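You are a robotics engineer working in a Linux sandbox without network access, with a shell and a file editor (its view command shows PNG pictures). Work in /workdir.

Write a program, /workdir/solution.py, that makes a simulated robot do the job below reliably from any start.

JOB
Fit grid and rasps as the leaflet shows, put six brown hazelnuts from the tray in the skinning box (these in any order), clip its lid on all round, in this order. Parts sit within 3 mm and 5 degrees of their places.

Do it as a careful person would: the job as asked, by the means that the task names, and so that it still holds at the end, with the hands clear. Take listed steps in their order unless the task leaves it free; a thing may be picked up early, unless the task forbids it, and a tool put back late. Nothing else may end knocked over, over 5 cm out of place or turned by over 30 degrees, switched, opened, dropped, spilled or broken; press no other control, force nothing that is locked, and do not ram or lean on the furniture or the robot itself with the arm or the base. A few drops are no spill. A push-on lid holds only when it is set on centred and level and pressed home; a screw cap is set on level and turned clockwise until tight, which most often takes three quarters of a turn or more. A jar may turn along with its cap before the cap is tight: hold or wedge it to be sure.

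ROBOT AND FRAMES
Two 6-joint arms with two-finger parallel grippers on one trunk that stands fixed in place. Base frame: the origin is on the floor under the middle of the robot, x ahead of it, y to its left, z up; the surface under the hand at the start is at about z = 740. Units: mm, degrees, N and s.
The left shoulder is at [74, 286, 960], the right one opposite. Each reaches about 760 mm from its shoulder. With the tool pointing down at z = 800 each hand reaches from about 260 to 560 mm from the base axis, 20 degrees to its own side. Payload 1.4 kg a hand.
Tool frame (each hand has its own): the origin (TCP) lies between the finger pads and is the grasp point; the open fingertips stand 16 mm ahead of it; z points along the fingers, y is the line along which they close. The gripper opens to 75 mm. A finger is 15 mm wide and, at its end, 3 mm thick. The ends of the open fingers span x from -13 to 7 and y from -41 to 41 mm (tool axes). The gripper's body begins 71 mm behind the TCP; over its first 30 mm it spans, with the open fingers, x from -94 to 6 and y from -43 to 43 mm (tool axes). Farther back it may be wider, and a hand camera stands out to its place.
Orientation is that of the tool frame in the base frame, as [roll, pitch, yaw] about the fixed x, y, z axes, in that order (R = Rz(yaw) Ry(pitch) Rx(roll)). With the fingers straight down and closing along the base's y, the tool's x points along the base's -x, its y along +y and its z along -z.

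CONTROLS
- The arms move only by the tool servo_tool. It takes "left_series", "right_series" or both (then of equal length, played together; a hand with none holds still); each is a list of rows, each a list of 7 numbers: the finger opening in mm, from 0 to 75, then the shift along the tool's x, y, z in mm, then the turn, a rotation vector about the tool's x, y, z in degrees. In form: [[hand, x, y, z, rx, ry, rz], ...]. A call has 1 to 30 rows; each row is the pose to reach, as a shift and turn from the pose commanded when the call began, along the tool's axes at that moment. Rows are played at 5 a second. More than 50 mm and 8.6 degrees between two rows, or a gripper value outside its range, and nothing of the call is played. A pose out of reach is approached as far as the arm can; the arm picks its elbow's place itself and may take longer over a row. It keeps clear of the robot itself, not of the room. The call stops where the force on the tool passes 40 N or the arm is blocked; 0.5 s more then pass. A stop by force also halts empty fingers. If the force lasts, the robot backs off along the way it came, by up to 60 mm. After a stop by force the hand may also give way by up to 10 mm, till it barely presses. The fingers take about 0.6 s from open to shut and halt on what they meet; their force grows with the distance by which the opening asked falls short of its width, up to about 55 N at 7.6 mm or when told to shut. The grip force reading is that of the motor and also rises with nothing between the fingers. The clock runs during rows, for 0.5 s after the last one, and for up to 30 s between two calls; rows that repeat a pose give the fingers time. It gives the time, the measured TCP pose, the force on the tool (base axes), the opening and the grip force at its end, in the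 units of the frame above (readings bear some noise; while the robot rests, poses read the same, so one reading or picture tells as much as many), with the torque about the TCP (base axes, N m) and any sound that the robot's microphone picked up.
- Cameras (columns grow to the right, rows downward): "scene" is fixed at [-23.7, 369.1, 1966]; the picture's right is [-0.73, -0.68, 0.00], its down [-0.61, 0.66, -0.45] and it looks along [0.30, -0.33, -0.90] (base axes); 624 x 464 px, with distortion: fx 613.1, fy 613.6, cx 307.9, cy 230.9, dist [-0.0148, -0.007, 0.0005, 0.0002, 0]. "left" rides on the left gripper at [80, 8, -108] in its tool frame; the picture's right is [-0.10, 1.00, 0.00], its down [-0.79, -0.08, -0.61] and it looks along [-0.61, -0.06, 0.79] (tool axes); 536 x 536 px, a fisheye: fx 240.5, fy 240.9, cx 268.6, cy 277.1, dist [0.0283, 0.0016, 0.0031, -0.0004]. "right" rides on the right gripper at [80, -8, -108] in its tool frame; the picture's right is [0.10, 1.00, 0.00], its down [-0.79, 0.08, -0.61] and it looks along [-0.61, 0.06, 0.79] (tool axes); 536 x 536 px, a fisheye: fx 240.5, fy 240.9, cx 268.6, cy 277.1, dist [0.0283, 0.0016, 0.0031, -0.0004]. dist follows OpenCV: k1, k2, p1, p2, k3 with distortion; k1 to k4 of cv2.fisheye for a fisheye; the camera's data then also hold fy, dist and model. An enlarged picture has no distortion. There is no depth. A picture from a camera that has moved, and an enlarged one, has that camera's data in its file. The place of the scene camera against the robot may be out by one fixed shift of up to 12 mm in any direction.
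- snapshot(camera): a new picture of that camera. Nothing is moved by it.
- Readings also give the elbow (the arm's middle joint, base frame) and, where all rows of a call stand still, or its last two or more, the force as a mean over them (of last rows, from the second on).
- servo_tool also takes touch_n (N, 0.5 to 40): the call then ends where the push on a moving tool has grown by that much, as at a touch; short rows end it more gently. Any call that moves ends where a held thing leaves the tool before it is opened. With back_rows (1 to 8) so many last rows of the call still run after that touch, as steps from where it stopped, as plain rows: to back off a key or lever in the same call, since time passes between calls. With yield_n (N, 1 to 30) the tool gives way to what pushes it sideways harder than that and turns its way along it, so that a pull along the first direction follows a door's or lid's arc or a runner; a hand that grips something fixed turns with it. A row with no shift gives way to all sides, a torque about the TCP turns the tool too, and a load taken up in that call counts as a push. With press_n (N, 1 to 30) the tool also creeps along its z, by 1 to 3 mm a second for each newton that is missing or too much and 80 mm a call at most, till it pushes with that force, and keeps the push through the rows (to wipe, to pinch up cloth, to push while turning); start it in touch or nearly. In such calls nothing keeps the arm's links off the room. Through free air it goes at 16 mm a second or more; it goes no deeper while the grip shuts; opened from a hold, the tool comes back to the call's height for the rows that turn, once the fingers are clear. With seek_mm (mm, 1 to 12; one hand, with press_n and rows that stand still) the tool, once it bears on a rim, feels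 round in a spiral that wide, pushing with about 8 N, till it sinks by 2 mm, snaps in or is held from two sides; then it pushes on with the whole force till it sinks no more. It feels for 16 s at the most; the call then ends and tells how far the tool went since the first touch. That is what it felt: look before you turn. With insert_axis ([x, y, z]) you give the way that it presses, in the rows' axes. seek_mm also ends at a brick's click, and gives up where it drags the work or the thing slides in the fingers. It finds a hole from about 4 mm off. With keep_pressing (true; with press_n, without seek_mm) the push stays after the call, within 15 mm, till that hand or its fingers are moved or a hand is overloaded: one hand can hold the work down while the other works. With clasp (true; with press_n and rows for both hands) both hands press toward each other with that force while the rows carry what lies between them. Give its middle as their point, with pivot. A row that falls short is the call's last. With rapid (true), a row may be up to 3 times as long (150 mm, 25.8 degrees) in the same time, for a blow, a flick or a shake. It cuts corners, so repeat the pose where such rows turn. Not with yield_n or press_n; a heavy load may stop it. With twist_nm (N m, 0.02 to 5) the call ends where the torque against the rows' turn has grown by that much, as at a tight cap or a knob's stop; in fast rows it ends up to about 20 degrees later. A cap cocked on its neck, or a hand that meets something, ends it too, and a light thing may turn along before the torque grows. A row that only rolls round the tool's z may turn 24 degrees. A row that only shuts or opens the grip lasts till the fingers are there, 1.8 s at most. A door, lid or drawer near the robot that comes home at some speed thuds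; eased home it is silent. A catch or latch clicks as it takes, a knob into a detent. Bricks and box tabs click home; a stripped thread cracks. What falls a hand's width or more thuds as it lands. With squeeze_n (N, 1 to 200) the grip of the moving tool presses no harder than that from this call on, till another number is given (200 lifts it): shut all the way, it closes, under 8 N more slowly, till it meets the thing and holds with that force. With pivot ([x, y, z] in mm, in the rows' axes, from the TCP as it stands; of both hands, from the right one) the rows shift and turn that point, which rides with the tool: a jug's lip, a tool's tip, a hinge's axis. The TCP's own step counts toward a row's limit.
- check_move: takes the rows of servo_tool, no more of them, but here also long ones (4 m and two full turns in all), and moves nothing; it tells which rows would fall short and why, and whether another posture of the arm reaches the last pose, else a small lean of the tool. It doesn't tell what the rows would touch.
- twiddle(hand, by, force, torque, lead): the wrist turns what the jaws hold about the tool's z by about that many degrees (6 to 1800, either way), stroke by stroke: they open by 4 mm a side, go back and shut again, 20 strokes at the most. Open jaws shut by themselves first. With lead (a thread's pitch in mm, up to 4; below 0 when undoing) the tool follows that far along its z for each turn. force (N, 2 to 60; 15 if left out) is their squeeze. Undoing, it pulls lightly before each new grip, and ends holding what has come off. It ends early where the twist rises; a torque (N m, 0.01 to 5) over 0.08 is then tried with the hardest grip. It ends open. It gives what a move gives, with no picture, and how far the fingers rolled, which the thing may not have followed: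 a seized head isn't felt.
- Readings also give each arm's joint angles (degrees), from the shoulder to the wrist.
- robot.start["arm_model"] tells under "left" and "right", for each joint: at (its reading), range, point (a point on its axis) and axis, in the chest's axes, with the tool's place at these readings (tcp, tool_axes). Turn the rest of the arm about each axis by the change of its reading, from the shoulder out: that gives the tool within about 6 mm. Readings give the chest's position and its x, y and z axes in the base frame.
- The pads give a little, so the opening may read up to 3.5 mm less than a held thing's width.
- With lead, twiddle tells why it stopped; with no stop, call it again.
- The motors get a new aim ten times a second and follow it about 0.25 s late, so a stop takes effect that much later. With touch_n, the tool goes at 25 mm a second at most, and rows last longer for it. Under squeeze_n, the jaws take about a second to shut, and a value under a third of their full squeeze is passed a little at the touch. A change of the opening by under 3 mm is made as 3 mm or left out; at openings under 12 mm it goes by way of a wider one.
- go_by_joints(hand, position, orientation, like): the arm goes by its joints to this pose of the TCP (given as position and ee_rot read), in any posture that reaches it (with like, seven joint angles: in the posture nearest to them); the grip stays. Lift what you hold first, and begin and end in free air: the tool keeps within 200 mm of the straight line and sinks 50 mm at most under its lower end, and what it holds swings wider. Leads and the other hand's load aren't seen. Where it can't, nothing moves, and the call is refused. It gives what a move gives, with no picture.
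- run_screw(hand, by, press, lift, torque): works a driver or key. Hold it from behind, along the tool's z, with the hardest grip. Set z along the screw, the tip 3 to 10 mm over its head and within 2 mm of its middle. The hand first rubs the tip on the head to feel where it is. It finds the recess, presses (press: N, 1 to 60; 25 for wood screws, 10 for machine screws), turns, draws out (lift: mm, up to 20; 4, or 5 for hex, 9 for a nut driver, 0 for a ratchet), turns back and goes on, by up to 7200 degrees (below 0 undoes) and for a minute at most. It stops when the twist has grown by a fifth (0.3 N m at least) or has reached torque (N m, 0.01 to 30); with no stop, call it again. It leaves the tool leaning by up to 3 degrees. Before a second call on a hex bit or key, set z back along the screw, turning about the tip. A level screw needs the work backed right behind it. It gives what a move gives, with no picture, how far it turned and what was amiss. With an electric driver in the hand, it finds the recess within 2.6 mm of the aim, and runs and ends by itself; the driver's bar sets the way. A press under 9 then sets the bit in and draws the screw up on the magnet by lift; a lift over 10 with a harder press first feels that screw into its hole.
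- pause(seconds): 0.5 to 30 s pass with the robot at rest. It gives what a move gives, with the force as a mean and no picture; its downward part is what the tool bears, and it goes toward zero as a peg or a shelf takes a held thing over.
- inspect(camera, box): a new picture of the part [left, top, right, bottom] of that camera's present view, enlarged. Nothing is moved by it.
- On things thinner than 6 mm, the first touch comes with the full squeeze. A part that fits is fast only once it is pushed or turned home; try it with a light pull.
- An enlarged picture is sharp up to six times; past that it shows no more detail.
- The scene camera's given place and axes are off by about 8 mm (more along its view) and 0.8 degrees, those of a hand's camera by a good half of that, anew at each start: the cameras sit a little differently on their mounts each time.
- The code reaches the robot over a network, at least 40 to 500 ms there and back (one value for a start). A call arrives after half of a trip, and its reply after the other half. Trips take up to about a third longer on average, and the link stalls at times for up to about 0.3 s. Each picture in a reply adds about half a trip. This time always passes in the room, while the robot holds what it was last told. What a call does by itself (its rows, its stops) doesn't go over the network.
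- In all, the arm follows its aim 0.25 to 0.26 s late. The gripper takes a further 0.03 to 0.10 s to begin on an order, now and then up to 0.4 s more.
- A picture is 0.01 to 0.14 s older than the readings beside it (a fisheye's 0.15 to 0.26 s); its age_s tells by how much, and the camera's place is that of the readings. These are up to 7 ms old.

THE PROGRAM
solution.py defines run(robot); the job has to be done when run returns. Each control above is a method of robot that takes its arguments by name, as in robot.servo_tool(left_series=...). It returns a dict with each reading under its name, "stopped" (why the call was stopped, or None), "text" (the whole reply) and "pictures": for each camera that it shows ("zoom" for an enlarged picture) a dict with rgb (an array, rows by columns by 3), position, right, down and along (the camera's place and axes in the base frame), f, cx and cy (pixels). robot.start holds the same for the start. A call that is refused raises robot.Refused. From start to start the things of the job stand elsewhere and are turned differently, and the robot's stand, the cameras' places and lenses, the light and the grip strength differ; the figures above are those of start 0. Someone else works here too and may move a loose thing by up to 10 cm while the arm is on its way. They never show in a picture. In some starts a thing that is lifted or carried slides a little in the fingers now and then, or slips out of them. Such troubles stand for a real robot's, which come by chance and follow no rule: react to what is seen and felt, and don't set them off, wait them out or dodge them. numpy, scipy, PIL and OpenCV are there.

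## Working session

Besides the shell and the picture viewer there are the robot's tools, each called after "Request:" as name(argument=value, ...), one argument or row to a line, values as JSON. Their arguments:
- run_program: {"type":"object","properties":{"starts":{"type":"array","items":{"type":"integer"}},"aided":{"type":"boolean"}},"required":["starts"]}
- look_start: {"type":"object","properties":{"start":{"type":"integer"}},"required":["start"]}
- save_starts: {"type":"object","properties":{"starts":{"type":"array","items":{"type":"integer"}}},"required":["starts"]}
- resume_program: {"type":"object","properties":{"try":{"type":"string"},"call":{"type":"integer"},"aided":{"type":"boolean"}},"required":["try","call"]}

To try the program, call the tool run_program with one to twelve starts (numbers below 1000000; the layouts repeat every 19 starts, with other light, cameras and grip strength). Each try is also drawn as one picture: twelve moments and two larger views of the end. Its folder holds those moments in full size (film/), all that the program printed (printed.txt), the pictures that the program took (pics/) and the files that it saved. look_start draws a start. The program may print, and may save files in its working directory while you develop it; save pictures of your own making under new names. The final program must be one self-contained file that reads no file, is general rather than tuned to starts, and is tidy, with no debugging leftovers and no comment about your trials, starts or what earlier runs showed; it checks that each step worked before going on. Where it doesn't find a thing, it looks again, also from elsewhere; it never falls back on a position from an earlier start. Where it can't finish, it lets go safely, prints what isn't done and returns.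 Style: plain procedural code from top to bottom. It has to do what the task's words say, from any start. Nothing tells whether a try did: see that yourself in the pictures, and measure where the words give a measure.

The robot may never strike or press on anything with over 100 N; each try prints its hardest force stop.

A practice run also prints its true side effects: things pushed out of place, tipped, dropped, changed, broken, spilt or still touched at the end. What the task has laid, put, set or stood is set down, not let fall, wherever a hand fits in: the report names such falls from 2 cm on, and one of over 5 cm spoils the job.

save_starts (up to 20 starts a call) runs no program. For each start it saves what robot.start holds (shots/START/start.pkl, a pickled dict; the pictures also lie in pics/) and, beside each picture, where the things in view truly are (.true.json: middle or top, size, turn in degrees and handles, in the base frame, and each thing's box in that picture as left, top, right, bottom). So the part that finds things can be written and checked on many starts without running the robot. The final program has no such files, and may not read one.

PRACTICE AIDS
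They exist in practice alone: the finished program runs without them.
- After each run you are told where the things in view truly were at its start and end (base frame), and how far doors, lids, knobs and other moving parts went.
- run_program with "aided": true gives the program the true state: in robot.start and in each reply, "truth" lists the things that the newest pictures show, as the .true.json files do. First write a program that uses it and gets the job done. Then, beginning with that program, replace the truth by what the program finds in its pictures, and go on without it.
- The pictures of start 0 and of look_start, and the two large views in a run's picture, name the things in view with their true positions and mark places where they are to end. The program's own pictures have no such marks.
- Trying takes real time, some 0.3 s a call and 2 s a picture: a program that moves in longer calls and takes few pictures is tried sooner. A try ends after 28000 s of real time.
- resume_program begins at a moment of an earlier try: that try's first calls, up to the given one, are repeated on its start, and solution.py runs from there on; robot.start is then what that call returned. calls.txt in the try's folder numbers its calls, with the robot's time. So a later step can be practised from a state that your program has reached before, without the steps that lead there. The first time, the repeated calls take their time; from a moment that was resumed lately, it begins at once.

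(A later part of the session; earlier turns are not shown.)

```bash
cd /workdir && cat build.py && ls dev && cat src/a_geom.py src/b_models.py src/c_vision.py
```

```text
import sys,glob,base64,zlib
# usage: build.py [dev script|-] [checkpoint]
out=''.join(open(f).read() for f in sorted(glob.glob('/workdir/src/*.py')))
if len(sys.argv)>1:
    out+=open('/workdir/dev/hooks.py').read()
    if len(sys.argv)>2:
        out+='\nimport base64,zlib\nCK=pickle.loads(zlib.decompress(base64.b64decode(%r)))\n'%base64.b64encode(zlib.compress(open(sys.argv[2],'rb').read()))
    if sys.argv[1]!='-': out+=''.join(open('/workdir/dev/'+f+'.py').read() for f in sys.argv[1].split('+'))
open('/workdir/solution.py','w').write(out);compile(out,'solution.py','exec')
base.py
cal_004_start3.pkl
cal_004_start5.pkl
cal_004_start9.pkl
cal_005_start17.pkl
cal_005_start2.pkl
cal_005_start9.pkl
ck.py
col.py
drop.py
e1.py
e2.py
e3.py
ed.py
f1.txt
f2.txt
fake.py
fing.py
fits.pkl
fr.py
fr2.py
g.py
hooks.py
k.py
k2.py
l2.sh
lay.py
leaf.py
lg.sh
lint.py
mv.py
q.py
q2.py
q3.py
q4.py
q5.py
s1.txt
s2.txt
shape.py
st.sh
t1.py
t1.txt
t2.py
t3.py
t4.py
tb.py
tbn.py
tbx.py
tc.py
td.py
td2.py
td3.py
td4.py
td5.py
td6.py
td7.py
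td8.py
tdp.py
tfa.py
tfb.py
tg.py
tg2.py
tg3.py
th.py
th2.py
tk.py
tm.py
tmv.py
tn.py
tn2.py
tn3.py
tn4.py
tomo.py
tp.py
tr.py
trk.py
trs.py
ts.py
ts2.py
tw.py
u.py
util.py
x1.py
x2.py
x3.py
x4.py
x5.py
x6.py
x7.py
x8.py
import itertools

import cv2
import numpy as np
from scipy.spatial import ConvexHull
from scipy.spatial.transform import Rotation

TABLE = 740.0
SIDE = {"left": 1.0, "right": -1.0}
OTHER = {"left": "right", "right": "left"}
DOWN = np.diag([-1.0, 1.0, -1.0, 1.0])
UP = np.array([0.0, 0.0, 1.0])
X, Y, Z = 0, 1, 2
inv = np.linalg.inv
norm = np.linalg.norm

state = {}   # the robot, and the estimate of all errors with its covariance
arms = {}    # for each hand: its readings, its command and its camera
things = {}  # for each thing: its pose and what carries it


# ------------------------------------------------------------------ poses (mm and degrees)

def shift(x=0.0, y=0.0, z=0.0):
    place = np.stack(np.broadcast_arrays(x, y, z), -1)
    T = np.tile(np.eye(4), place.shape[:-1] + (1, 1))
    T[..., :3, 3] = place
    return T


def spin(axis, angle):
    T = np.tile(np.eye(4), np.shape(angle) + (1, 1))
    i, j = (axis + 1) % 3, (axis + 2) % 3
    T[..., i, i] = T[..., j, j] = cos(angle)
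    T[..., j, i], T[..., i, j] = sin(angle), -sin(angle)
    return T


def step_pose(step):
    """Pose of six numbers: a shift and a rotation vector."""
    step = np.array(step, float)
    T = shift(*step.T[:3])
    T[..., :3, :3] = Rotation.from_rotvec(step[..., 3:], degrees=True).as_matrix()
    return T


def step_of(T):
    return np.concatenate([T[..., :3, 3], Rotation.from_matrix(T[..., :3, :3]).as_rotvec(degrees=True)], -1)


def apply(T, points):
    return np.asarray(points, float) @ np.swapaxes(T[..., :3, :3], -1, -2) + (
        T[:3, 3] if T.ndim == 2 else T[..., None, :3, 3])


def sin(angle):
    return np.sin(np.radians(angle))


def cos(angle):
    return np.cos(np.radians(angle))


def angle_of(x, y):
    return np.degrees(np.arctan2(y, x))


def yaw_of(T):
    return angle_of(T[..., 1, 1], -T[..., 0, 1])


def tilt_of(T):
    return np.degrees(np.arccos(np.clip(T[..., 2, 2], -1, 1)))


def upright(T):
    return shift(*T[:2, 3], TABLE) @ spin(Z, yaw_of(T))


def wrap(angle, period=360.0):
    return (angle + period / 2) % period - period / 2


def unit(v):
    return v / (norm(v, axis=-1, keepdims=True) + 1e-12)


def in_batches(function, items, size):
    return np.concatenate([function(part) for part in np.array_split(items, 1 + len(items) // size)])


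def combinations(*values):
    """All combinations of the values, one flat array for each argument."""
    return [a.ravel() for a in np.meshgrid(*values, indexing="ij")]

# ------------------------------------------------------------------ shapes of the parts (mm)

def block(xs, ys, zs):
    return np.array(list(itertools.product(xs, ys, zs)), float)


def ring(a, b, radius, z, n=4):
    """Corners of a rectangle with half sides a and b and rounded corners, at height z."""
    return np.array([(sx * (a - radius + radius * np.cos(t)), sy * (b - radius + radius * np.sin(t)), z)
                     for sx in (1, -1) for sy in (1, -1) for t in np.linspace(0, np.pi / 2, n + 1)])


def faces_of(corners):
    return np.unique(ConvexHull(corners).equations.round(6), axis=0)


def make_model(colour, solids, lines=(), piece=10.0):
    """A shape made of convex solids, its edges cut into short pieces. Lines are edges seen through it."""
    rows = []
    edges = [(np.array(a, float), np.array(b, float), UP * 0, UP * 0) for a, b in lines]
    for corners in solids:
        hull = ConvexHull(corners)
        for i, k in itertools.product(range(len(hull.simplices)), range(3)):
            j = hull.neighbors[i, k]
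            if j > i and hull.equations[i, :3] @ hull.equations[j, :3] < 0.9999:
                a, b = corners[np.delete(hull.simplices[i], k)]
                edges.append((a, b, hull.equations[i, :3], hull.equations[j, :3]))
    for a, b, first, second in edges:
        n = max(1, round(norm(b - a) / piece))
        if norm(b - a) > 3:
            rows += [(a + (b - a) * (k + 0.5) / n, (b - a) / (2 * n), first, second) for k in range(n)]
    middle, half, first, second = np.array(rows).transpose(1, 0, 2)
    return dict(colour=colour, middle=middle, half=half, first=first, second=second, clear=bool(lines),
                solids=solids, faces=[faces_of(s) for s in solids], corners=np.vstack(solids))


def grid_model():
    bars = [block((-63, 63), (y - 1.5, y + 1.5), (10.5, 11.1)) for y in range(-49, 50, 7)]
    ties = [block((x - 2, x + 2), (-50.5, 50.5), (10.5, 11.1)) for x in (-61, -30.5, 0, 30.5, 61)]
    post = np.vstack([ring(6.6, 6.6, 6.6, 11.1, 3), ring(6.6, 6.6, 6.6, 46.8, 3), ring(5.6, 5.6, 5.6, 47.8, 3)])
    model = make_model("teal", bars + ties + [post], piece=14.0)
    return dict(model, rough=make_model("teal", [block((-63, 63), (-50.5, 50.5), (8, 11)), post]))


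def rasp_model():
    plate = np.vstack([block((-2, 2), (-51, 51), (2.5, 56)), block((-2, 2), (-48.5, 48.5), (0,))])
    return make_model("warm", [plate, block((2, 22), (-2, 2), (30, 56))], piece=7.0)


def rack_model():
    rails = [block((x - 8, x + 8), (-40, 40), (8, 26)) for x in (-40, 20)]
    return make_model("walnut", [block((-55, 55), (-40, 40), (0, 8))] + rails)


def flap_corners(half_width):
    """A clip's outer face in its hinge's frame: x points away from the hinge, y along it."""
    return np.vstack([block((-2.5, 17.1), (-half_width, half_width), (0.6, 1)),
                      block((26.2,), (12 - half_width, half_width - 12), (0.6, 1))])


HINGES = [(spin(Z, 90 * k) @ shift((92.5, 62.5)[k % 2], 0, 6), (28, 45)[k % 2]) for k in range(4)]


def lid_model(angles=(0, 0, 0, 0)):
    flaps = [apply(hinge @ spin(Y, angle), flap_corners(half)) for (hinge, half), angle in zip(HINGES, angles)]
    handle = np.vstack([ring(30, 7, 3, 10.2, 2), ring(30, 7, 3, 31, 2), ring(29.1, 6.1, 2.1, 33.1, 2),
                        ring(27, 4, 0.3, 34, 2)])
    return make_model("teal", flaps + [handle])


def mirrored(lines):
    return [(np.multiply(a, m), np.multiply(b, m)) for a, b in lines
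            for m in ((1, 1, 1), (-1, 1, 1), (1, -1, 1), (-1, -1, 1))]


def box_model():
    lines = []
    for inset, z in ((2.0, 69.2), (1.7, 4.5)):
        lines += [((0, 55 - inset, z), (76, 55 - inset, z)), ((85 - inset, 0, z), (85 - inset, 46, z))]
    body = np.vstack([ring(85, 55, 7, 1.8, 3), ring(85, 55, 7, 69.8, 3)])
    lugs = [block((85 * s, 90.7 * s), (-20.8, 20.8), (60.7, 64.5)) for s in (1, -1)]
    lugs += [block((-33.8, 33.8), (55 * s, 60.7 * s), (60.7, 64.5)) for s in (1, -1)]
    return make_model("milky", [body] + lugs, mirrored(lines))


FINGER = [[(5.5, 0, 16), (5.5, 2.9, 16), (-3.3, 2.9, 16), (-3.3, -0.2, 16)],
          [(6.5, 0, 12.2), (6.5, 3.5, 12.2), (-7, 3.5, 12.2), (-7, -0.15, 12.2)],
          [(6.5, 0.7, -10.7), (6.5, 7.6, -10.7), (-29.5, 7.6, -10.7), (-29.5, 0.7, -10.7)],
          [(6.5, 3, -60), (6.5, 27.8, -60), (-97, 27.8, -60), (-97, 3.5, -60)]]


def finger_sections(gap):
    """Four cross-sections of each finger, from the tip to the root, in the tool's frame."""
    return [(np.array(FINGER) + (0, gap / 2, 0)) * (1, side, 1) for side in (1, -1)]


def finger_solids(gap):
    return [np.vstack(part) for finger in finger_sections(gap) for part in (finger[:3], finger[2:])]


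MODELS = dict(grid=grid_model(), rasp=rasp_model(), rack=rack_model(), lid=lid_model(), box=box_model(),
              tray=make_model("pale", [np.vstack([ring(90, 75, 24, 15, 3), ring(78, 63, 14, 0, 3)])]),
              nut=dict(corners=block((-25, 25), (-25, 25), (0,))))


# ------------------------------------------------------------------ fitting a shape to a picture

def project(picture, points):
    """Pixels of points given in the camera's frame."""
    x, y, z = np.moveaxis(np.asarray(points, float), -1, 0)
    if picture.get("model") == "fisheye":
        radius = np.hypot(x, y) + 1e-9
        angle = np.arctan2(radius, z)
        scale = angle * np.polyval([*picture["dist"][::-1], 1], angle ** 2) / radius
    else:
        scale = 1 / np.maximum(z, 1e-3)
    return np.stack([x * scale * picture["f"] + picture["cx"],
                     y * scale * picture.get("fy", picture["f"]) + picture["cy"]], -1)


def in_picture(picture, pixels, margin=3):
    height, width = picture["rgb"].shape[:2]
    inside = np.all((pixels > margin) & (pixels < (width - 1 - margin, height - 1 - margin)), axis=-1)
    if picture.get("model") == "fisheye":
        inside &= norm(pixels - (picture["cx"], picture["cy"]), axis=-1) < 0.485 * width - margin
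    return inside


def sample(image, pixels):
    count = pixels.size // 2
    rows = np.resize(pixels.astype(np.float32), (1 + count // 1000, 1000, 2))
    values = cv2.remap(image, rows, None, cv2.INTER_LINEAR, borderMode=cv2.BORDER_REPLICATE)
    return values.reshape((-1,) + image.shape[2:])[:count].reshape(pixels.shape[:-1] + image.shape[2:])


def ramp(value, low, high):
    return np.clip((value - low) / (high - low), 0, 1)


def likeness(rgb, colour):
    """How much each pixel has the given colour, from 0 to 1."""
    r, g, b = np.moveaxis(rgb.astype(np.float32) + 4, -1, 0)
    if colour == "teal":
        return ramp(np.minimum(g, b) / r, 1.15, 1.4)
    if colour == "orange":
        r = r * (1 + 0.22 * ramp(r, 235, 259))
        return ramp(b / r, 0.56, 0.38) * ramp(g / r, 0.78, 0.66) * ramp(r, 50, 90)
    if colour == "glare":
        return ramp(r, 235, 252) * ramp(b / r, 0.9, 0.8)
    if colour == "warm":
        return np.maximum(likeness(rgb, "orange"), 0.6 * likeness(rgb, "glare"))
    if colour == "brown":
        return ramp((g + b) / r, 1.7, 1.25)
    if colour == "reddish":
        return ramp(g / r, 0.79, 0.68)
    if colour == "dark":
        return ramp(np.maximum(r, b), 130, 90) * ramp(abs(r - b), 45, 25)
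    if colour == "walnut":
        return ramp(g, 95, 65) * ramp(g / r, 0.92, 0.84) * ramp(r - b, 110, 80)
    if colour == "pale":
        return ramp(b / r, 0.64, 0.82)
    return ramp(b / r, 0.45, 1.0)


def fading(rgb, colour):
    """How much each pixel may be the given colour washed out by glare."""
    r, g, b = np.moveaxis(rgb + 4, -1, 0)
    tint = dict(teal=np.minimum(g, b) / r, warm=np.sqrt(r / b)).get(colour, 0)
    return 0.7 * ramp(np.maximum(r, g), 180, 220) * ramp(tint, 1.04, 1.12)


def colour_map(picture, colour):
    if colour not in picture:
        picture[colour] = likeness(cv2.blur(picture["rgb"], (3, 3)), colour)
    return picture[colour]


def blocked(eye, points, solids, reach=1.0):
    """Whether the rays from the eye to the points (times reach) pass through one of the solids."""
    hit = np.zeros(len(points), bool)
    for faces in solids:
        rate = (points - eye) @ faces[:, :3].T
        at = -(faces[:, :3] @ eye + faces[:, 3]) / np.where(rate == 0, 1e-12, rate)
        enter = np.where(rate < 0, at, 0).max(1)
        leave = np.where(rate >= 0, at, reach).min(1)
        hit |= enter < np.minimum(leave, reach)
    return hit


def visible_edges(picture, model, T, screens=(), outline_only=False):
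    """The pieces of edge that the camera sees of a model at pose T. Screens are solids in the camera's frame."""
    eye = inv(T)[:3, 3]
    middle, half, first, second = (model[key] for key in ("middle", "half", "first", "second"))
    ray = middle - eye
    facing = [(normal * ray).sum(1) < 0 for normal in (first, second)]
    out = unit(np.cross(half, ray))
    out[(out * (first + second)).sum(1) < 0] *= -1
    outline = facing[0] != facing[1]
    inner = (facing[0] | facing[1]) & (outline | ((first * second).sum(1) < 0.5))
    for end in (-0.7, 0.7):
        at = middle + end * half
        outline[outline] = ~blocked(eye, (at + 0.8 * out)[outline], model["faces"], 9.0)
        if not outline_only and not model["clear"]:
            inner[inner] = ~blocked(eye, (at + 0.2 * (first + second))[inner], model["faces"])
    keep = outline if outline_only else outline | inner | ~first.any(1)
    keep = keep & in_picture(picture, project(picture, apply(T, middle)), 5)
    for end in (-1, 1):
        keep[keep] = ~blocked(np.zeros(3), apply(T, (middle + end * half)[keep]), screens)
    middle, half, out = middle[keep], half[keep], out[keep]
    pixel = project(picture, apply(T, middle))
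    along = (project(picture, apply(T, middle + half)) - project(picture, apply(T, middle - half))) / 2
    across = unit(along[:, ::-1] * (1, -1))
    scale = ((project(picture, apply(T, middle + out)) - pixel) * across).sum(1)
    motion = np.moveaxis(project(picture, apply(T @ step_pose(0.01 * np.eye(6)), middle)) - pixel, 0, -1) * 100
    return dict(pixel=pixel, along=along, across=across * np.sign(scale)[:, None], scale=abs(scale),
                motion=motion, outline=outline[keep], veiled=blocked(np.zeros(3), apply(T, middle), picture["veil"]))


def edge_candidates(picture, model, edges, reach):
    """For each piece, the offsets (pixels) and strengths of the four best steps in colour across it."""
    offsets = np.arange(-reach - 3, reach + 3.1, 0.5)
    spots = (edges["pixel"][:, None, None] + offsets[:, None, None] * edges["across"][:, None, None]
             + np.linspace(-0.7, 0.7, 9)[:, None] * edges["along"][:, None, None])
    profile = sample(picture["float"], spots).mean(2)
    slope = profile[:, 7:-3] + profile[:, 6:-4] - profile[:, 4:-6] - profile[:, 3:-7]
    strength = norm(slope, axis=2) / 3
    weight = strength / (strength + 4)
    haze = 0.75 * profile.min((1, 2)) * (edges["veiled"] & (not model["clear"]))
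    like = np.maximum(likeness(profile - haze[:, None, None], model["colour"]), fading(profile, model["colour"]))
    inside, outside = like[:, :-10], like[:, 10:]
    if model["clear"]:
        weight *= np.where(edges["outline"][:, None], 0.6 + 0.4 * ramp(inside - outside, 0, 0.1), 0.6)
    else:
        weight *= np.where(edges["outline"][:, None], 0.05 + 0.3 * inside + 0.65 * ramp(inside - outside, 0, 0.6),
                           0.5 * np.minimum(inside, outside))
    before, here, after = strength[:, :-2], strength[:, 1:-1], strength[:, 2:]
    weight = weight[:, 1:-1] * ((here > before) & (here >= after) & (here > 1.0))
    place = offsets[6:-6] + 0.25 * (after - before) / np.maximum(2 * here - before - after, 1e-6)
    best = np.argsort(-weight, axis=1)[:, :4]
    return np.clip(np.take_along_axis(place, best, 1), -99, 99), np.take_along_axis(weight, best, 1)


def refine(picture, model, T, cover, screens=(), reaches=(4.0, 3.0, 2.0, 1.2, 1.2)):
    """Pulls a pose (model to camera) onto the picture's edges. Gives it, its covariance and the share found."""
    start, prior = T, inv(cover)
    for reach in reaches:
        edges = visible_edges(picture, model, T, screens)
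        if len(edges["pixel"]) < 8:
            return dict(T=T, share=0.0)
        scale = np.median(edges["scale"])
        place, weight = edge_candidates(picture, model, edges, max(2, round(reach * scale)))
        J = np.einsum("nij,ni->nj", edges["motion"], edges["across"])
        step, gone = np.zeros(6), step_of(inv(start) @ T)
        for width in np.geomspace(max(0.6 * reach * scale, 1.0), max(0.25 * reach * scale, 0.8), 6):
            miss = place - (J @ step)[:, None]
            vote = weight * np.exp(-0.5 * (miss / width) ** 2)
            trust = vote.sum(1) / (vote.sum(1) + 0.15)
            pull = (vote * miss).sum(1) / (vote.sum(1) + 1e-9)
            information = J.T @ (J * trust[:, None]) / width ** 2
            step += np.linalg.solve(information + prior, J.T @ (trust * pull) / width ** 2 - prior @ (gone + step))
        T = T @ step_pose(step)
    found = vote.max(1) > 0.12
    counted = edges["outline"] & (found | ~edges["veiled"])
    share = found[counted].sum() / max(counted.sum(), 12)
    if model["clear"]:  # the grain of the table is as strong as a clear thing's inner edges, but not as its outline
        share = min(found.mean(), np.sum(vote[edges["outline"]].max(1) > 0.3) / max(edges["outline"].sum(), 12))
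    cover = inv(information + np.eye(6) / 400)
    return dict(T=T, bias=cover @ prior @ (gone + step), cover=cover, merit=found.sum() * found.mean() ** 2,
                share=share, edges=edges, found=found)


def search(picture, model, T, spread, screens=(), rounds=(12.0, 6.0, 3.0)):
    """Moves a pose within the spread (six columns of steps) till its outline encloses the model's colour."""
    random, model = np.random.default_rng(0), model.get("rough", model)
    like = colour_map(picture, model["colour"])
    mean, cover, score = np.zeros(6), np.eye(6), -1.0
    for blur in rounds:
        here = mean
        edges = visible_edges(picture, model, T @ step_pose(spread @ here), screens, True)
        if len(edges["pixel"]) < 8:
            return T, -1.0
        size = max(1.0, blur * np.median(edges["scale"]) / 2)
        soft = cv2.GaussianBlur(like, (0, 0), size * 0.8)
        for _ in range(4):
            tries = random.multivariate_normal(mean, cover, 400)
            spots = edges["pixel"] + np.einsum("nij,kj->kni", edges["motion"] @ spread, tries - here)
            gain = sample(soft, spots - size * edges["across"]) - sample(soft, spots + size * edges["across"])
            scores = gain.mean(1) - 0.003 * (tries ** 2).sum(1)
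            best = tries[np.argsort(-scores)[:30]]
            mean, cover, score = best.mean(0), 0.7 * np.cov(best.T) + 0.3 * cover, scores.max()
    return T @ step_pose(spread @ mean), score


def in_view(picture, points, screens=()):
    """The pixels of points of the room, and whether the picture shows them."""
    rays = apply(inv(picture["pose"]), points)
    pixels = project(picture, rays)
    shown = in_picture(picture, pixels)
    shown[shown] = ~blocked(np.zeros(3), rays[shown], [*picture["grippers"], *screens])
    return pixels, shown


def find_nuts(pictures, places, colour, least=0.4):
    """Those of the places at which a ball of the colour stands out from what is round it, the clearest first.
    The rasps have much the same colour, so what they cover tells nothing."""
    scores = np.zeros(len(places))
    turn = np.arange(0, 360, 30)[:, None, None]
    for picture in pictures:
        shown = in_view(picture, places)[1]
        rays = apply(inv(picture["pose"]), places[shown])
        across = unit(np.cross(rays, (0, 1, 0)))
        circle = cos(turn) * across + sin(turn) * unit(np.cross(rays, across))
        covered, like = silhouette(picture, things.keys() & RASPS, 2.5), colour_map(picture, colour)
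        core, inner, outer = (sample(np.where(covered, neutral, like), project(picture, rays + radius * circle))
                              for radius, neutral in ((3, 0.5), (6.5, 0.5), (10.5, 0.0)))
        contrast = 0.5 * (inner - outer).mean(0) + 0.5 * np.quantile(inner - outer, 0.35, axis=0)
        scores[shown] = np.maximum(scores[shown], contrast * ramp((core + inner).mean(0), 0.9, 1.2))
    found = []
    while scores.max() > least:
        near = norm(places - places[scores.argmax()], axis=1)
        found.append(places[(near < 5) & (scores > 0.85 * scores.max())].mean(0))
        scores[near < 13] = 0
    return found
```

```bash
cd /workdir && cat src/d_arm.py src/e_room.py src/f_move.py
```

```text
# ------------------------------------------------------------------ the arms and their errors

LOWEST = np.array([-120.0, -80.0, 24.0, -85.0, -85.0, -115.0])
HIGHEST = np.array([120.0, 110.0, 165.0, 85.0, 85.0, 115.0])
FOOT = {hand: shift(60, 300 * side, 960) for hand, side in SIDE.items()}
STIFFNESS = np.array([80.0, 80.0, 80.0, 10.0, 10.0, 10.0])  # N m per radian
FRICTION = np.array([0.1, 0.29, 0.19, 0.18, 0.2, 0.13])  # degrees by which a joint trails its command
MOST_BEND = 8.5  # degrees between a joint and its command, beyond which the arm counts as blocked
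WRIST_TO_TOOL = DOWN @ shift(44, 0, 166.3)

# Expected value and spread of each kind of error in an arm's readings.
ARM_ERRORS = dict(zero=([0] * 6, [1.2, 1.5, 1.5, 3, 3, 3]),
                  sag=([0, 0.03, 0.02, 0.5, 0.8, 0], [0.01, 0.08, 0.1, 0.3, 0.5, 0.01]),
                  play=([0] * 6, [0.1, 0.08, 0.1, 0.2, 0.2, 0.25]),
                  foot=([0, 0, 0, 0, -0.6, 0], [7, 7, 7, 0.5, 0.5, 0.01]),
                  camera=([0] * 6, [4, 4, 4, 0.4, 0.4, 0.4]))
RASPS = ("first rasp", "second rasp")
PARTS = {"grid", "lid", *RASPS}
UNKNOWNS = [*itertools.product(SIDE, ARM_ERRORS), "box", "grid", "lid", *RASPS, "rack", "tray", "nut"]
SLOT = {key: slice(6 * k, 6 * k + 6) for k, key in enumerate(UNKNOWNS)}


def links(q):
    """Frames of the elbow, the forearm's end, the wrist and the tool on the arm's foot."""
    q = np.moveaxis(np.asarray(q, float), -1, 0)
    elbow = spin(Z, q[0]) @ shift(20) @ spin(Y, q[1]) @ shift(z=264) @ spin(Y, q[2] - 90)
    forearm = elbow @ shift(245, 0, 60) @ spin(Y, q[3] - 90)
    wrist = forearm @ shift(z=-74) @ spin(X, q[4]) @ spin(Z, q[5])
    return elbow, forearm, wrist, wrist @ WRIST_TO_TOOL


def solve_joints(T):
    """Joint angles for tool poses on the arm's foot; out of reach, the elbow's angle lies beyond its range."""
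    wrist = T @ inv(WRIST_TO_TOOL)
    swing = angle_of(wrist[..., 0, 3], wrist[..., 1, 3])
    W = shift(-20) @ spin(Z, -swing) @ wrist
    pitch = angle_of(W[..., 2, 2], W[..., 0, 2])
    roll = angle_of(np.hypot(W[..., 2, 2], W[..., 0, 2]), -W[..., 1, 2])
    out, up = W[..., 0, 3] + 74 * sin(pitch), W[..., 2, 3] + 74 * cos(pitch)
    forearm = np.hypot(245, 60)
    bend = np.degrees(np.arccos(np.clip((out ** 2 + up ** 2 - 264 ** 2 - forearm ** 2) / (528 * forearm), -1, 1)))
    shoulder = angle_of(up, out) - angle_of(264 + forearm * cos(bend), forearm * sin(bend))
    elbow = bend + angle_of(245, 60)
    return np.stack([swing, shoulder, elbow, pitch + 180 - shoulder - elbow, roll,
                     angle_of(W[..., 1, 1], W[..., 1, 0])], -1)


def joint_errors(hand, q, errors):
    """How far the joints truly stand from their readings: zero error, play, and sag under the arm's weight."""
    upper, fore = q[..., 1], q[..., 1] + q[..., 2] - 90
    pitch = fore + q[..., 3] - 90
    wrist = 0.23 * cos(pitch) - (1.01 + 0.48 * cos(q[..., 4])) * sin(pitch)
    elbow = wrist + 4.65 * cos(fore) + 1.35 * sin(fore)
    load = np.stack([0 * upper, elbow + 7.7 * sin(upper), elbow, wrist, -0.48 * sin(q[..., 4]) * cos(pitch),
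                     0 * upper], -1)
    return sum(errors[..., SLOT[hand, kind]] * factor for kind, factor in (("zero", 1), ("play", 1), ("sag", load)))


def foot_pose(hand, errors=None):
    return FOOT[hand] @ step_pose((state["errors"] if errors is None else errors)[..., SLOT[hand, "foot"]])


def true_links(hand, q=None, errors=None):
    q = arms[hand]["q"] if q is None else np.asarray(q, float)
    errors = state["errors"] if errors is None else errors
    return [foot_pose(hand, errors) @ link for link in links(q + joint_errors(hand, q, errors))]


def tool_pose(hand, q=None, errors=None):
    return true_links(hand, q, errors)[-1]


def camera_mount(hand, errors=None):
    return arms[hand]["mount"] @ step_pose((state["errors"] if errors is None else errors)[..., SLOT[hand, "camera"]])


def camera_pose(hand, q=None, errors=None):
    return tool_pose(hand, q, errors) @ camera_mount(hand, errors)


def joints_for(hand, T):
    """The readings at which the tool truly stands at these poses."""
    q = solve_joints(inv(foot_pose(hand)) @ T)
    return q - joint_errors(hand, q - joint_errors(hand, q, state["errors"]), state["errors"])


def pushing(hand, T, force):
    """The command with which the soft arm stands at pose T while its fingertips push with the force."""
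    q = joints_for(hand, T)
    tips = apply(tool_pose(hand, q + 0.01 * np.eye(7, 6, -1)), [(0, 0, 14)])[:, 0]
    bend = np.degrees(np.degrees(tips[1:] - tips[0]) @ force / 10 / STIFFNESS)
    return q + bend / max(1, abs(bend).max() / MOST_BEND)


def joint_room(q):
    return np.minimum(q - LOWEST, HIGHEST - q).min(-1)


# ------------------------------------------------------------------ one Kalman filter for arms and things

def reset(key, spread, value=0.0):
    slot = SLOT[key]
    state["errors"][slot] = value
    state["cover"][slot, :] = state["cover"][:, slot] = 0
    state["cover"][slot, slot] = np.diag(np.square(spread))


def pose_of(name, errors=None):
    """Pose of a hand or a thing in the room."""
    errors = state["errors"] if errors is None else errors
    if name in SIDE:
        return tool_pose(name, errors=errors)
    T = things[name]["T"] @ step_pose(errors[..., SLOT[name]])
    return pose_of(things[name]["carrier"], errors) @ T if things[name]["carrier"] else T


def believe(name, T, spread, carrier=None):
    """Takes a thing to be at a pose, give or take the spread, and to move with its carrier from now on."""
    things.setdefault(name, {}).update(T=inv(pose_of(carrier)) @ T if carrier else T, carrier=carrier)
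    reset(name, spread)


def loosen(name, spread, about=None):
    """Allows that a thing has moved by the spread, given along its own axes or those of another pose."""
    frame = np.eye(4) if about is None else inv(pose_of(name)) @ about
    steps = step_of(frame @ step_pose(np.diag(spread)) @ inv(frame))
    state["cover"][SLOT[name], SLOT[name]] += steps.T @ steps


def forget_play(hand, kept):
    slot = SLOT[hand, "play"]
    state["errors"][slot] *= kept
    state["cover"][slot, :] *= kept
    state["cover"][:, slot] *= kept
    state["cover"][slot, slot] += (1 - kept ** 2) * np.diag(np.square(ARM_ERRORS["play"][1]))


def linearise(predict, errors, T=None):
    """The step from T to the predicted pose, and how it changes with each error."""
    poses = predict(errors + 0.01 * np.eye(len(errors) + 1, len(errors), -1))
    steps = step_of(inv(poses[0] if T is None else T) @ poses)
    return steps[0], (steps[1:] - steps[0]).T * 100


def uncertainty(predict):
    H = linearise(predict, state["errors"])[1]
    return H @ state["cover"] @ H.T


def absorb(predict, fit, limit=40.0):
    """Corrects the estimate by a fitted pose, unless the two disagree by more than chance allows."""
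    afar = (norm(fit["T"][:3, 3]) / 300) ** 3 * np.diag([1, 1, 1, 0.2, 0.2, 0.2])
    noise = 2 * fit["cover"] + np.diag([0.2, 0.2, 0.35, 0.15, 0.15, 0.08]) ** 2 + afar ** 2
    errors = state["errors"]
    for _ in range(3):
        miss, H = linearise(predict, errors, fit["T"])
        news = fit["bias"] - miss + H @ (errors - state["errors"])
        weight = inv(H @ state["cover"] @ H.T + noise)
        gain = state["cover"] @ H.T @ weight
        errors = state["errors"] + gain @ news
    fit["surprise"] = news @ weight @ news
    if fit["surprise"] < limit:
        cover = state["cover"] - gain @ H @ state["cover"]
        state.update(errors=errors, cover=(cover + cover.T) / 2)
    return fit["surprise"] < limit


# ------------------------------------------------------------------ room to move

def walls(a, b, thickness, height):
    return ([((s * (a - thickness), s * a), (-b, b), (0, height)) for s in (1, -1)]
            + [((-a, a), (s * (b - thickness), s * b), (0, height)) for s in (1, -1)])


BULK = dict(box=walls(85, 55, 3, 70) + [((-85, 85), (-55, 55), (0, 15))],
            grid=[((-63, 63), (-50.5, 50.5), (0, 11)), ((-6.5, 6.5), (-6.5, 6.5), (0, 48))],
            rasp=[((-2, 2), (-51, 51), (0, 56)), ((2, 22), (-2, 2), (30, 56))],
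            lid=[((-90, 90), (-60, 60), (0, 10)), ((-119, 119), (-28, 28), (2, 8)), ((-45, 45), (-89, 89), (2, 8)),
                 ((-30, 30), (-7, 7), (10, 34))],
            rack=[((-55, 55), (-40, 40), (0, 8)), ((-47, 28), (-40, 40), (0, 26)), ((-35, 48), (-5, 5), (0, 38))],
            tray=walls(90, 75, 10, 16),
            nut=[((-7, 7), (-7, 7), (-7, 7))])
TRUNK = [((-300, 165), (-450, 450), (0, 875))] + [((0, 120), (240 * s, 360 * s), (0, 1040)) for s in (1, -1)]
FOREARM = ((0, 275), (-40, 40), (25, 95))
WRIST = ((-35, 105), (-40, 40), (-105, 30))
GRIPPER = [((-97, 7), (-45, 45), (-125, -62)), ((-72, -16), (-28, 28), (-195, -125)),
           ((0, 97), (-20, 20), (-130, -102))]


def kind_of(name):
    return name.split()[-1]


def spaced(first, last, spacing):
    return np.linspace(first, last, 2 + int(np.max(norm(np.subtract(last, first), axis=-1)) / spacing))


def skin(first, last, spacing):
    """Points on the four sides between two four-cornered cross-sections."""
    return np.vstack([spaced(section[k - 1], section[k], spacing)[1:]
                      for section in spaced(first, last, spacing) for k in range(4)])


def block_skin(xs, ys, zs, spacing):
    return skin(*(block((x,), ys, zs)[[0, 1, 3, 2]] for x in xs), spacing)


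def hand_points(gap):
    parts = [block_skin(*sides, 20) for sides in GRIPPER]
    for finger in finger_sections(gap):
        parts += [skin(finger[0], finger[2], 5), skin(finger[2], finger[3], 9)]
    return np.vstack(parts)


def hand_blocks(tool, gap):
    slices = [np.linspace(finger[0], finger[3], 5)[k:k + 2].reshape(-1, 3)
              for finger in finger_sections(gap) for k in range(4)]
    return [(tool, sides) for sides in GRIPPER + [np.c_[part.min(0), part.max(0)] for part in slices]]


def arm_blocks(hand, q=None):
    elbow, forearm, _, tool = true_links(hand, q)
    return [(elbow, FOREARM), (forearm, WRIST)] + hand_blocks(tool, arms[hand]["gap"])


def thing_blocks(name, T=None):
    return [(pose_of(name) if T is None else T, sides) for sides in BULK[kind_of(name)]]


def blocks_of(names):
    return [part for name in names for part in thing_blocks(name)]


def beside(*without):
    """Blocks, each with its frame, of all that stands on or at the table: the trunk, the leaflet and the things."""
    blocks = [(np.eye(4), sides) for sides in TRUNK]
    if "leaflet" in state:
        blocks += [(state["leaflet"] @ spin(Y, 32), ((0, 200), (-600, 600), (-100, 340)))]
    if "nut" in things:
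        blocks += [part for place in state["nuts"] for part in thing_blocks("nut", shift(*place))]
    elif "tray" in things:
        blocks += [(pose_of("tray"), ((-85, 85), (-70, 70), (0, 18)))]
    return blocks + blocks_of(things.keys() - without)


def obstacles(*without):
    return beside(*without) + [(shift(z=TABLE), ((-2000, 2000), (-2000, 2000), (-500, 0)))]


def distance_to(points, blocks):
    """For each set of points, the least distance (up to 40 mm) to any of the blocks."""
    least = np.full(points.shape[:-2], 40.0)
    for T, sides in blocks:
        low, high = np.sort(sides).T
        beyond = abs(apply(inv(T @ shift(*(low + high) / 2)), points)) - (high - low) / 2
        least = np.minimum(least, np.maximum(np.maximum(beyond[..., 0], beyond[..., 1]), beyond[..., 2]).min(-1))
    return least


def thing_points(name):
    return np.vstack([block_skin(*sides, 12) for sides in BULK[kind_of(name)]])


def carrier_of(name):
    return things[name]["carrier"] if name in things else None


def held_by(carrier):
    return [name for name in things if carrier_of(name) == carrier]


def in_box():
    return ["box"] + held_by("box")


def free_hands():
    return [hand for hand in SIDE if not held_by(hand)]


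def clearance(hand, q, gap, blocks, load=()):
    points = np.vstack([hand_points(gap)] + [apply(inv(tool_pose(hand)) @ pose_of(name), thing_points(name))
                                             for name in load])
    _, forearm, _, tool = true_links(hand, q)
    return distance_to(np.concatenate([apply(tool, points), apply(forearm, block_skin(*WRIST, 40))], -2), blocks)


def awkwardness(hand, poses, gap, blocks, cost=0.0, most=400):
    """Adds to each pose's cost for nearness to joint limits and to obstacles; infinite where it can't be taken.
    After repeated setbacks chance is added, so that the same way isn't tried again."""
    q = joints_for(hand, poses)
    room = joint_room(q)
    cost = cost + np.where(room > 0, 20 / (abs(room) + 4), np.inf) + (q[:, 4] / 50) ** 2
    cost = cost + np.random.default_rng(state["setbacks"]).uniform(0, max(0, state["setbacks"] - 1), len(cost))
    best = np.argsort(cost)[:min(most, np.isfinite(cost).sum())]
    total = np.full(len(poses), np.inf)
    if len(best):
        free = in_batches(lambda part: clearance(hand, part, gap, blocks), q[best], 100)
        total[best] = cost[best] + np.where(free > 1.5, 12 / np.maximum(free, 1.5), np.inf)
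    return total


# ------------------------------------------------------------------ moving

def require(condition, complaint):
    if not condition:
        raise RuntimeError(complaint)


def take_readings(reply):
    for hand, arm in arms.items():
        roll, pitch, yaw = reply[hand + "_ee_rot"]
        read = shift(*reply[hand + "_position"]) @ spin(Z, yaw) @ spin(Y, pitch) @ spin(X, roll)
        arm.update(read=read, q=solve_joints(inv(FOOT[hand]) @ read), gap=reply[hand + "_finger_gap"],
                   force=np.array(reply[hand + "_ft_force"]))


def picture_pose(picture):
    T = shift(*picture["position"])
    T[:3, :3] = Rotation.from_matrix(np.array([picture[axis] for axis in ("right", "down", "along")]).T).as_matrix()
    return T


def begin(robot):
    things.clear()
    arms.update(left={}, right={})
    state.clear()
    state.update(robot=robot, errors=np.zeros(6 * len(SLOT)), cover=np.eye(6 * len(SLOT)), sounds="", nuts=[],
                 surveys=0, setbacks=0, calibrated=False, delivered=0, filled=False, snapped=False)
    take_readings(robot.start)
    for hand, arm in arms.items():
        lens = robot.start["pictures"][hand]
        arm.update(aim=arm["q"], trim=0.0, stopped=False, opening=min(arm["gap"], 75.0), lens=lens,
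                   mount=inv(arm["read"]) @ picture_pose(lens))
        for kind, (value, spread) in ARM_ERRORS.items():
            reset((hand, kind), spread, value)


def play(hand, path, openings=None, **options):
    """Plays rows of joint angles and rests at the last. Tells whether they were played to their end."""
    arm = arms[hand]
    openings = np.broadcast_to(arm["opening"] if openings is None else openings, len(path))
    rows = np.c_[openings, path][[*range(len(path)), -1]]
    for part in np.array_split(rows, 1 + len(rows) // 22):
        steps = step_of(inv(links(arm["aim"])[-1]) @ links(part[:, 1:])[-1])
        reply = state["robot"].servo_tool(**{hand + "_series": np.c_[part[:, 0], steps].tolist()}, **options)
        take_readings(reply)
        state["sounds"] += "".join(line for line in reply["text"].splitlines() if line.startswith("heard"))
        forget_play(hand, 0.85 * np.exp(-abs(part[-1, 1:] - arm["aim"]).max() / 20))
        arm.update(aim=part[-1, 1:], opening=part[-1, 0])
        if reply["stopped"] or "out of reach" in reply["text"]:
            arm.update(aim=arm["q"], stopped=True)
            return False
    return True


def straight(start, end, pace):
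    """Poses along a straight line, at most pace millimetres apart."""
    step = step_of(inv(start) @ end)
    rows = 1 + int(max(norm(step[:3]) / pace, norm(step[3:]) / min(7.5, pace / 2)))
    return start @ step_pose(np.linspace(0, step, rows + 1)[1:])


def follow(hand, poses):
    """Goes through poses from where the tool really stands, leading each joint by its friction. Gives the miss."""
    arm, path = arms[hand], joints_for(hand, poses)
    require(joint_room(path).min() > -3, "a pose is out of the arm's reach")
    aims = path + arm["trim"] + FRICTION * np.clip((path[-1] - arm["q"]) / 0.15, -1, 1)
    require(play(hand, np.vstack([joint_path([arm["aim"], aims[0]]), aims[1:], aims[-1:]])), "the arm was stopped")
    miss = (tool_pose(hand) - poses[-1])[:3, 3]
    if norm(miss) < (7 if miss[2] < 0 else 3.5):
        arm["trim"] = np.clip(0.9 * arm["trim"] + 0.35 * (path[-1] - arm["q"]), -0.7, 0.7)
    return miss


def slide(hand, T, pace=10.0):
    return follow(hand, straight(tool_pose(hand), T, pace))


def settle(hand, T, tolerance=1.5):
    for _ in range(3):
        if norm(slide(hand, T)) < tolerance:
            return


def press_down(hand, T, force):
    return play(hand, np.linspace(arms[hand]["aim"], pushing(hand, T, -force * UP), 6)[1:])


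def set_fingers(hand, opening, **options):
    play(hand, [arms[hand]["aim"]] * 2, opening, **options)


def joint_path(corners):
    """Rows along straight lines in joint space, each within the limits of a row."""
    path = []
    for start, end in zip(corners, corners[1:]):
        tool = links(np.linspace(start, end, 31))[-1]
        steps = step_of(inv(tool[:-1]) @ tool[1:]) * 30
        rows = 1 + int(max(norm(steps[:, :3], axis=1).max() / 28, norm(steps[:, 3:], axis=1).max() / 7.5))
        path += list(np.linspace(start, end, rows + 1)[1:])


def find_command(hand):
    """After a stop the command is known only roughly: it is where the free arm comes to rest from either side."""
    arm, rests = arms[hand], []
    if arm["stopped"] or norm((links(arm["aim"])[-1] - links(arm["q"])[-1])[:3, 3]) > 9:
        for side in (0.7, -0.7):
            play(hand, arm["aim"] + side * np.outer((1, 1, 0, 0), (1, 1, -1, 1, 1, 1)))
            rests.append(arm["q"])
        arm.update(aim=np.mean(rests, 0), trim=0.0, stopped=False)


def travel(hand, T):
    """Takes a hand, with what it holds, to a pose by the lowest way that keeps clear of everything."""
    find_command(hand)
    start, end, load = arms[hand]["aim"], joints_for(hand, T), held_by(hand)
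    require(joint_room(end) > -3, "a pose is out of the arm's reach")
    blocks, gap = obstacles(*load) + arm_blocks(OTHER[hand]), max(arms[hand]["gap"], arms[hand]["opening"])
    ends = clearance(hand, [start, end], gap, blocks, load)
    random = np.random.default_rng(0)
    for size in np.linspace(0, 1, 60):
        detours = size * (random.uniform(0, 1, (2, 1)) * (0, -70, 25, 20, 0, 0) + random.normal(0, 10, (2, 6)))
        corners = np.clip(np.linspace(start, end, 9)[[1, 7]] + detours, LOWEST - 3, HIGHEST + 3)
        path = joint_path([start, *corners, end] if size else [start, end])
        fine = np.vstack([(np.vstack([start, path[:-1]]) + path) / 2, path])
        away = norm(links(fine)[-1][:, None, :3, 3] - links([start, end])[-1][:, :3, 3], axis=2)
        needed = np.minimum(ends + away / 2, np.maximum(ends, 0) + away / 8).min(1) - 3
        if np.all(clearance(hand, fine, gap, blocks, load) > np.minimum(18, needed)):
            require(play(hand, path), "the arm was stopped on its way")
            return
    raise RuntimeError("no free way was found for the arm")


LOOKOUTS = ((330, 200, 990, 0), (430, 90, 985, 22), (460, 330, 995, 14))


def lookout(hand, k):
    x, y, z, tilt = LOOKOUTS[k]
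    return shift(x, y * SIDE[hand], z) @ spin(Y, -tilt) @ DOWN


def park(hand):
    """Takes a hand out of the other's way; with a load it stays over the table."""
    T = lookout(hand, 0) if held_by(hand) else tool_pose(hand, (40 * SIDE[hand], 0, 105, 65, 0, 0))
    if norm(step_of(inv(T) @ tool_pose(hand))) > 20:
        travel(hand, T)
```

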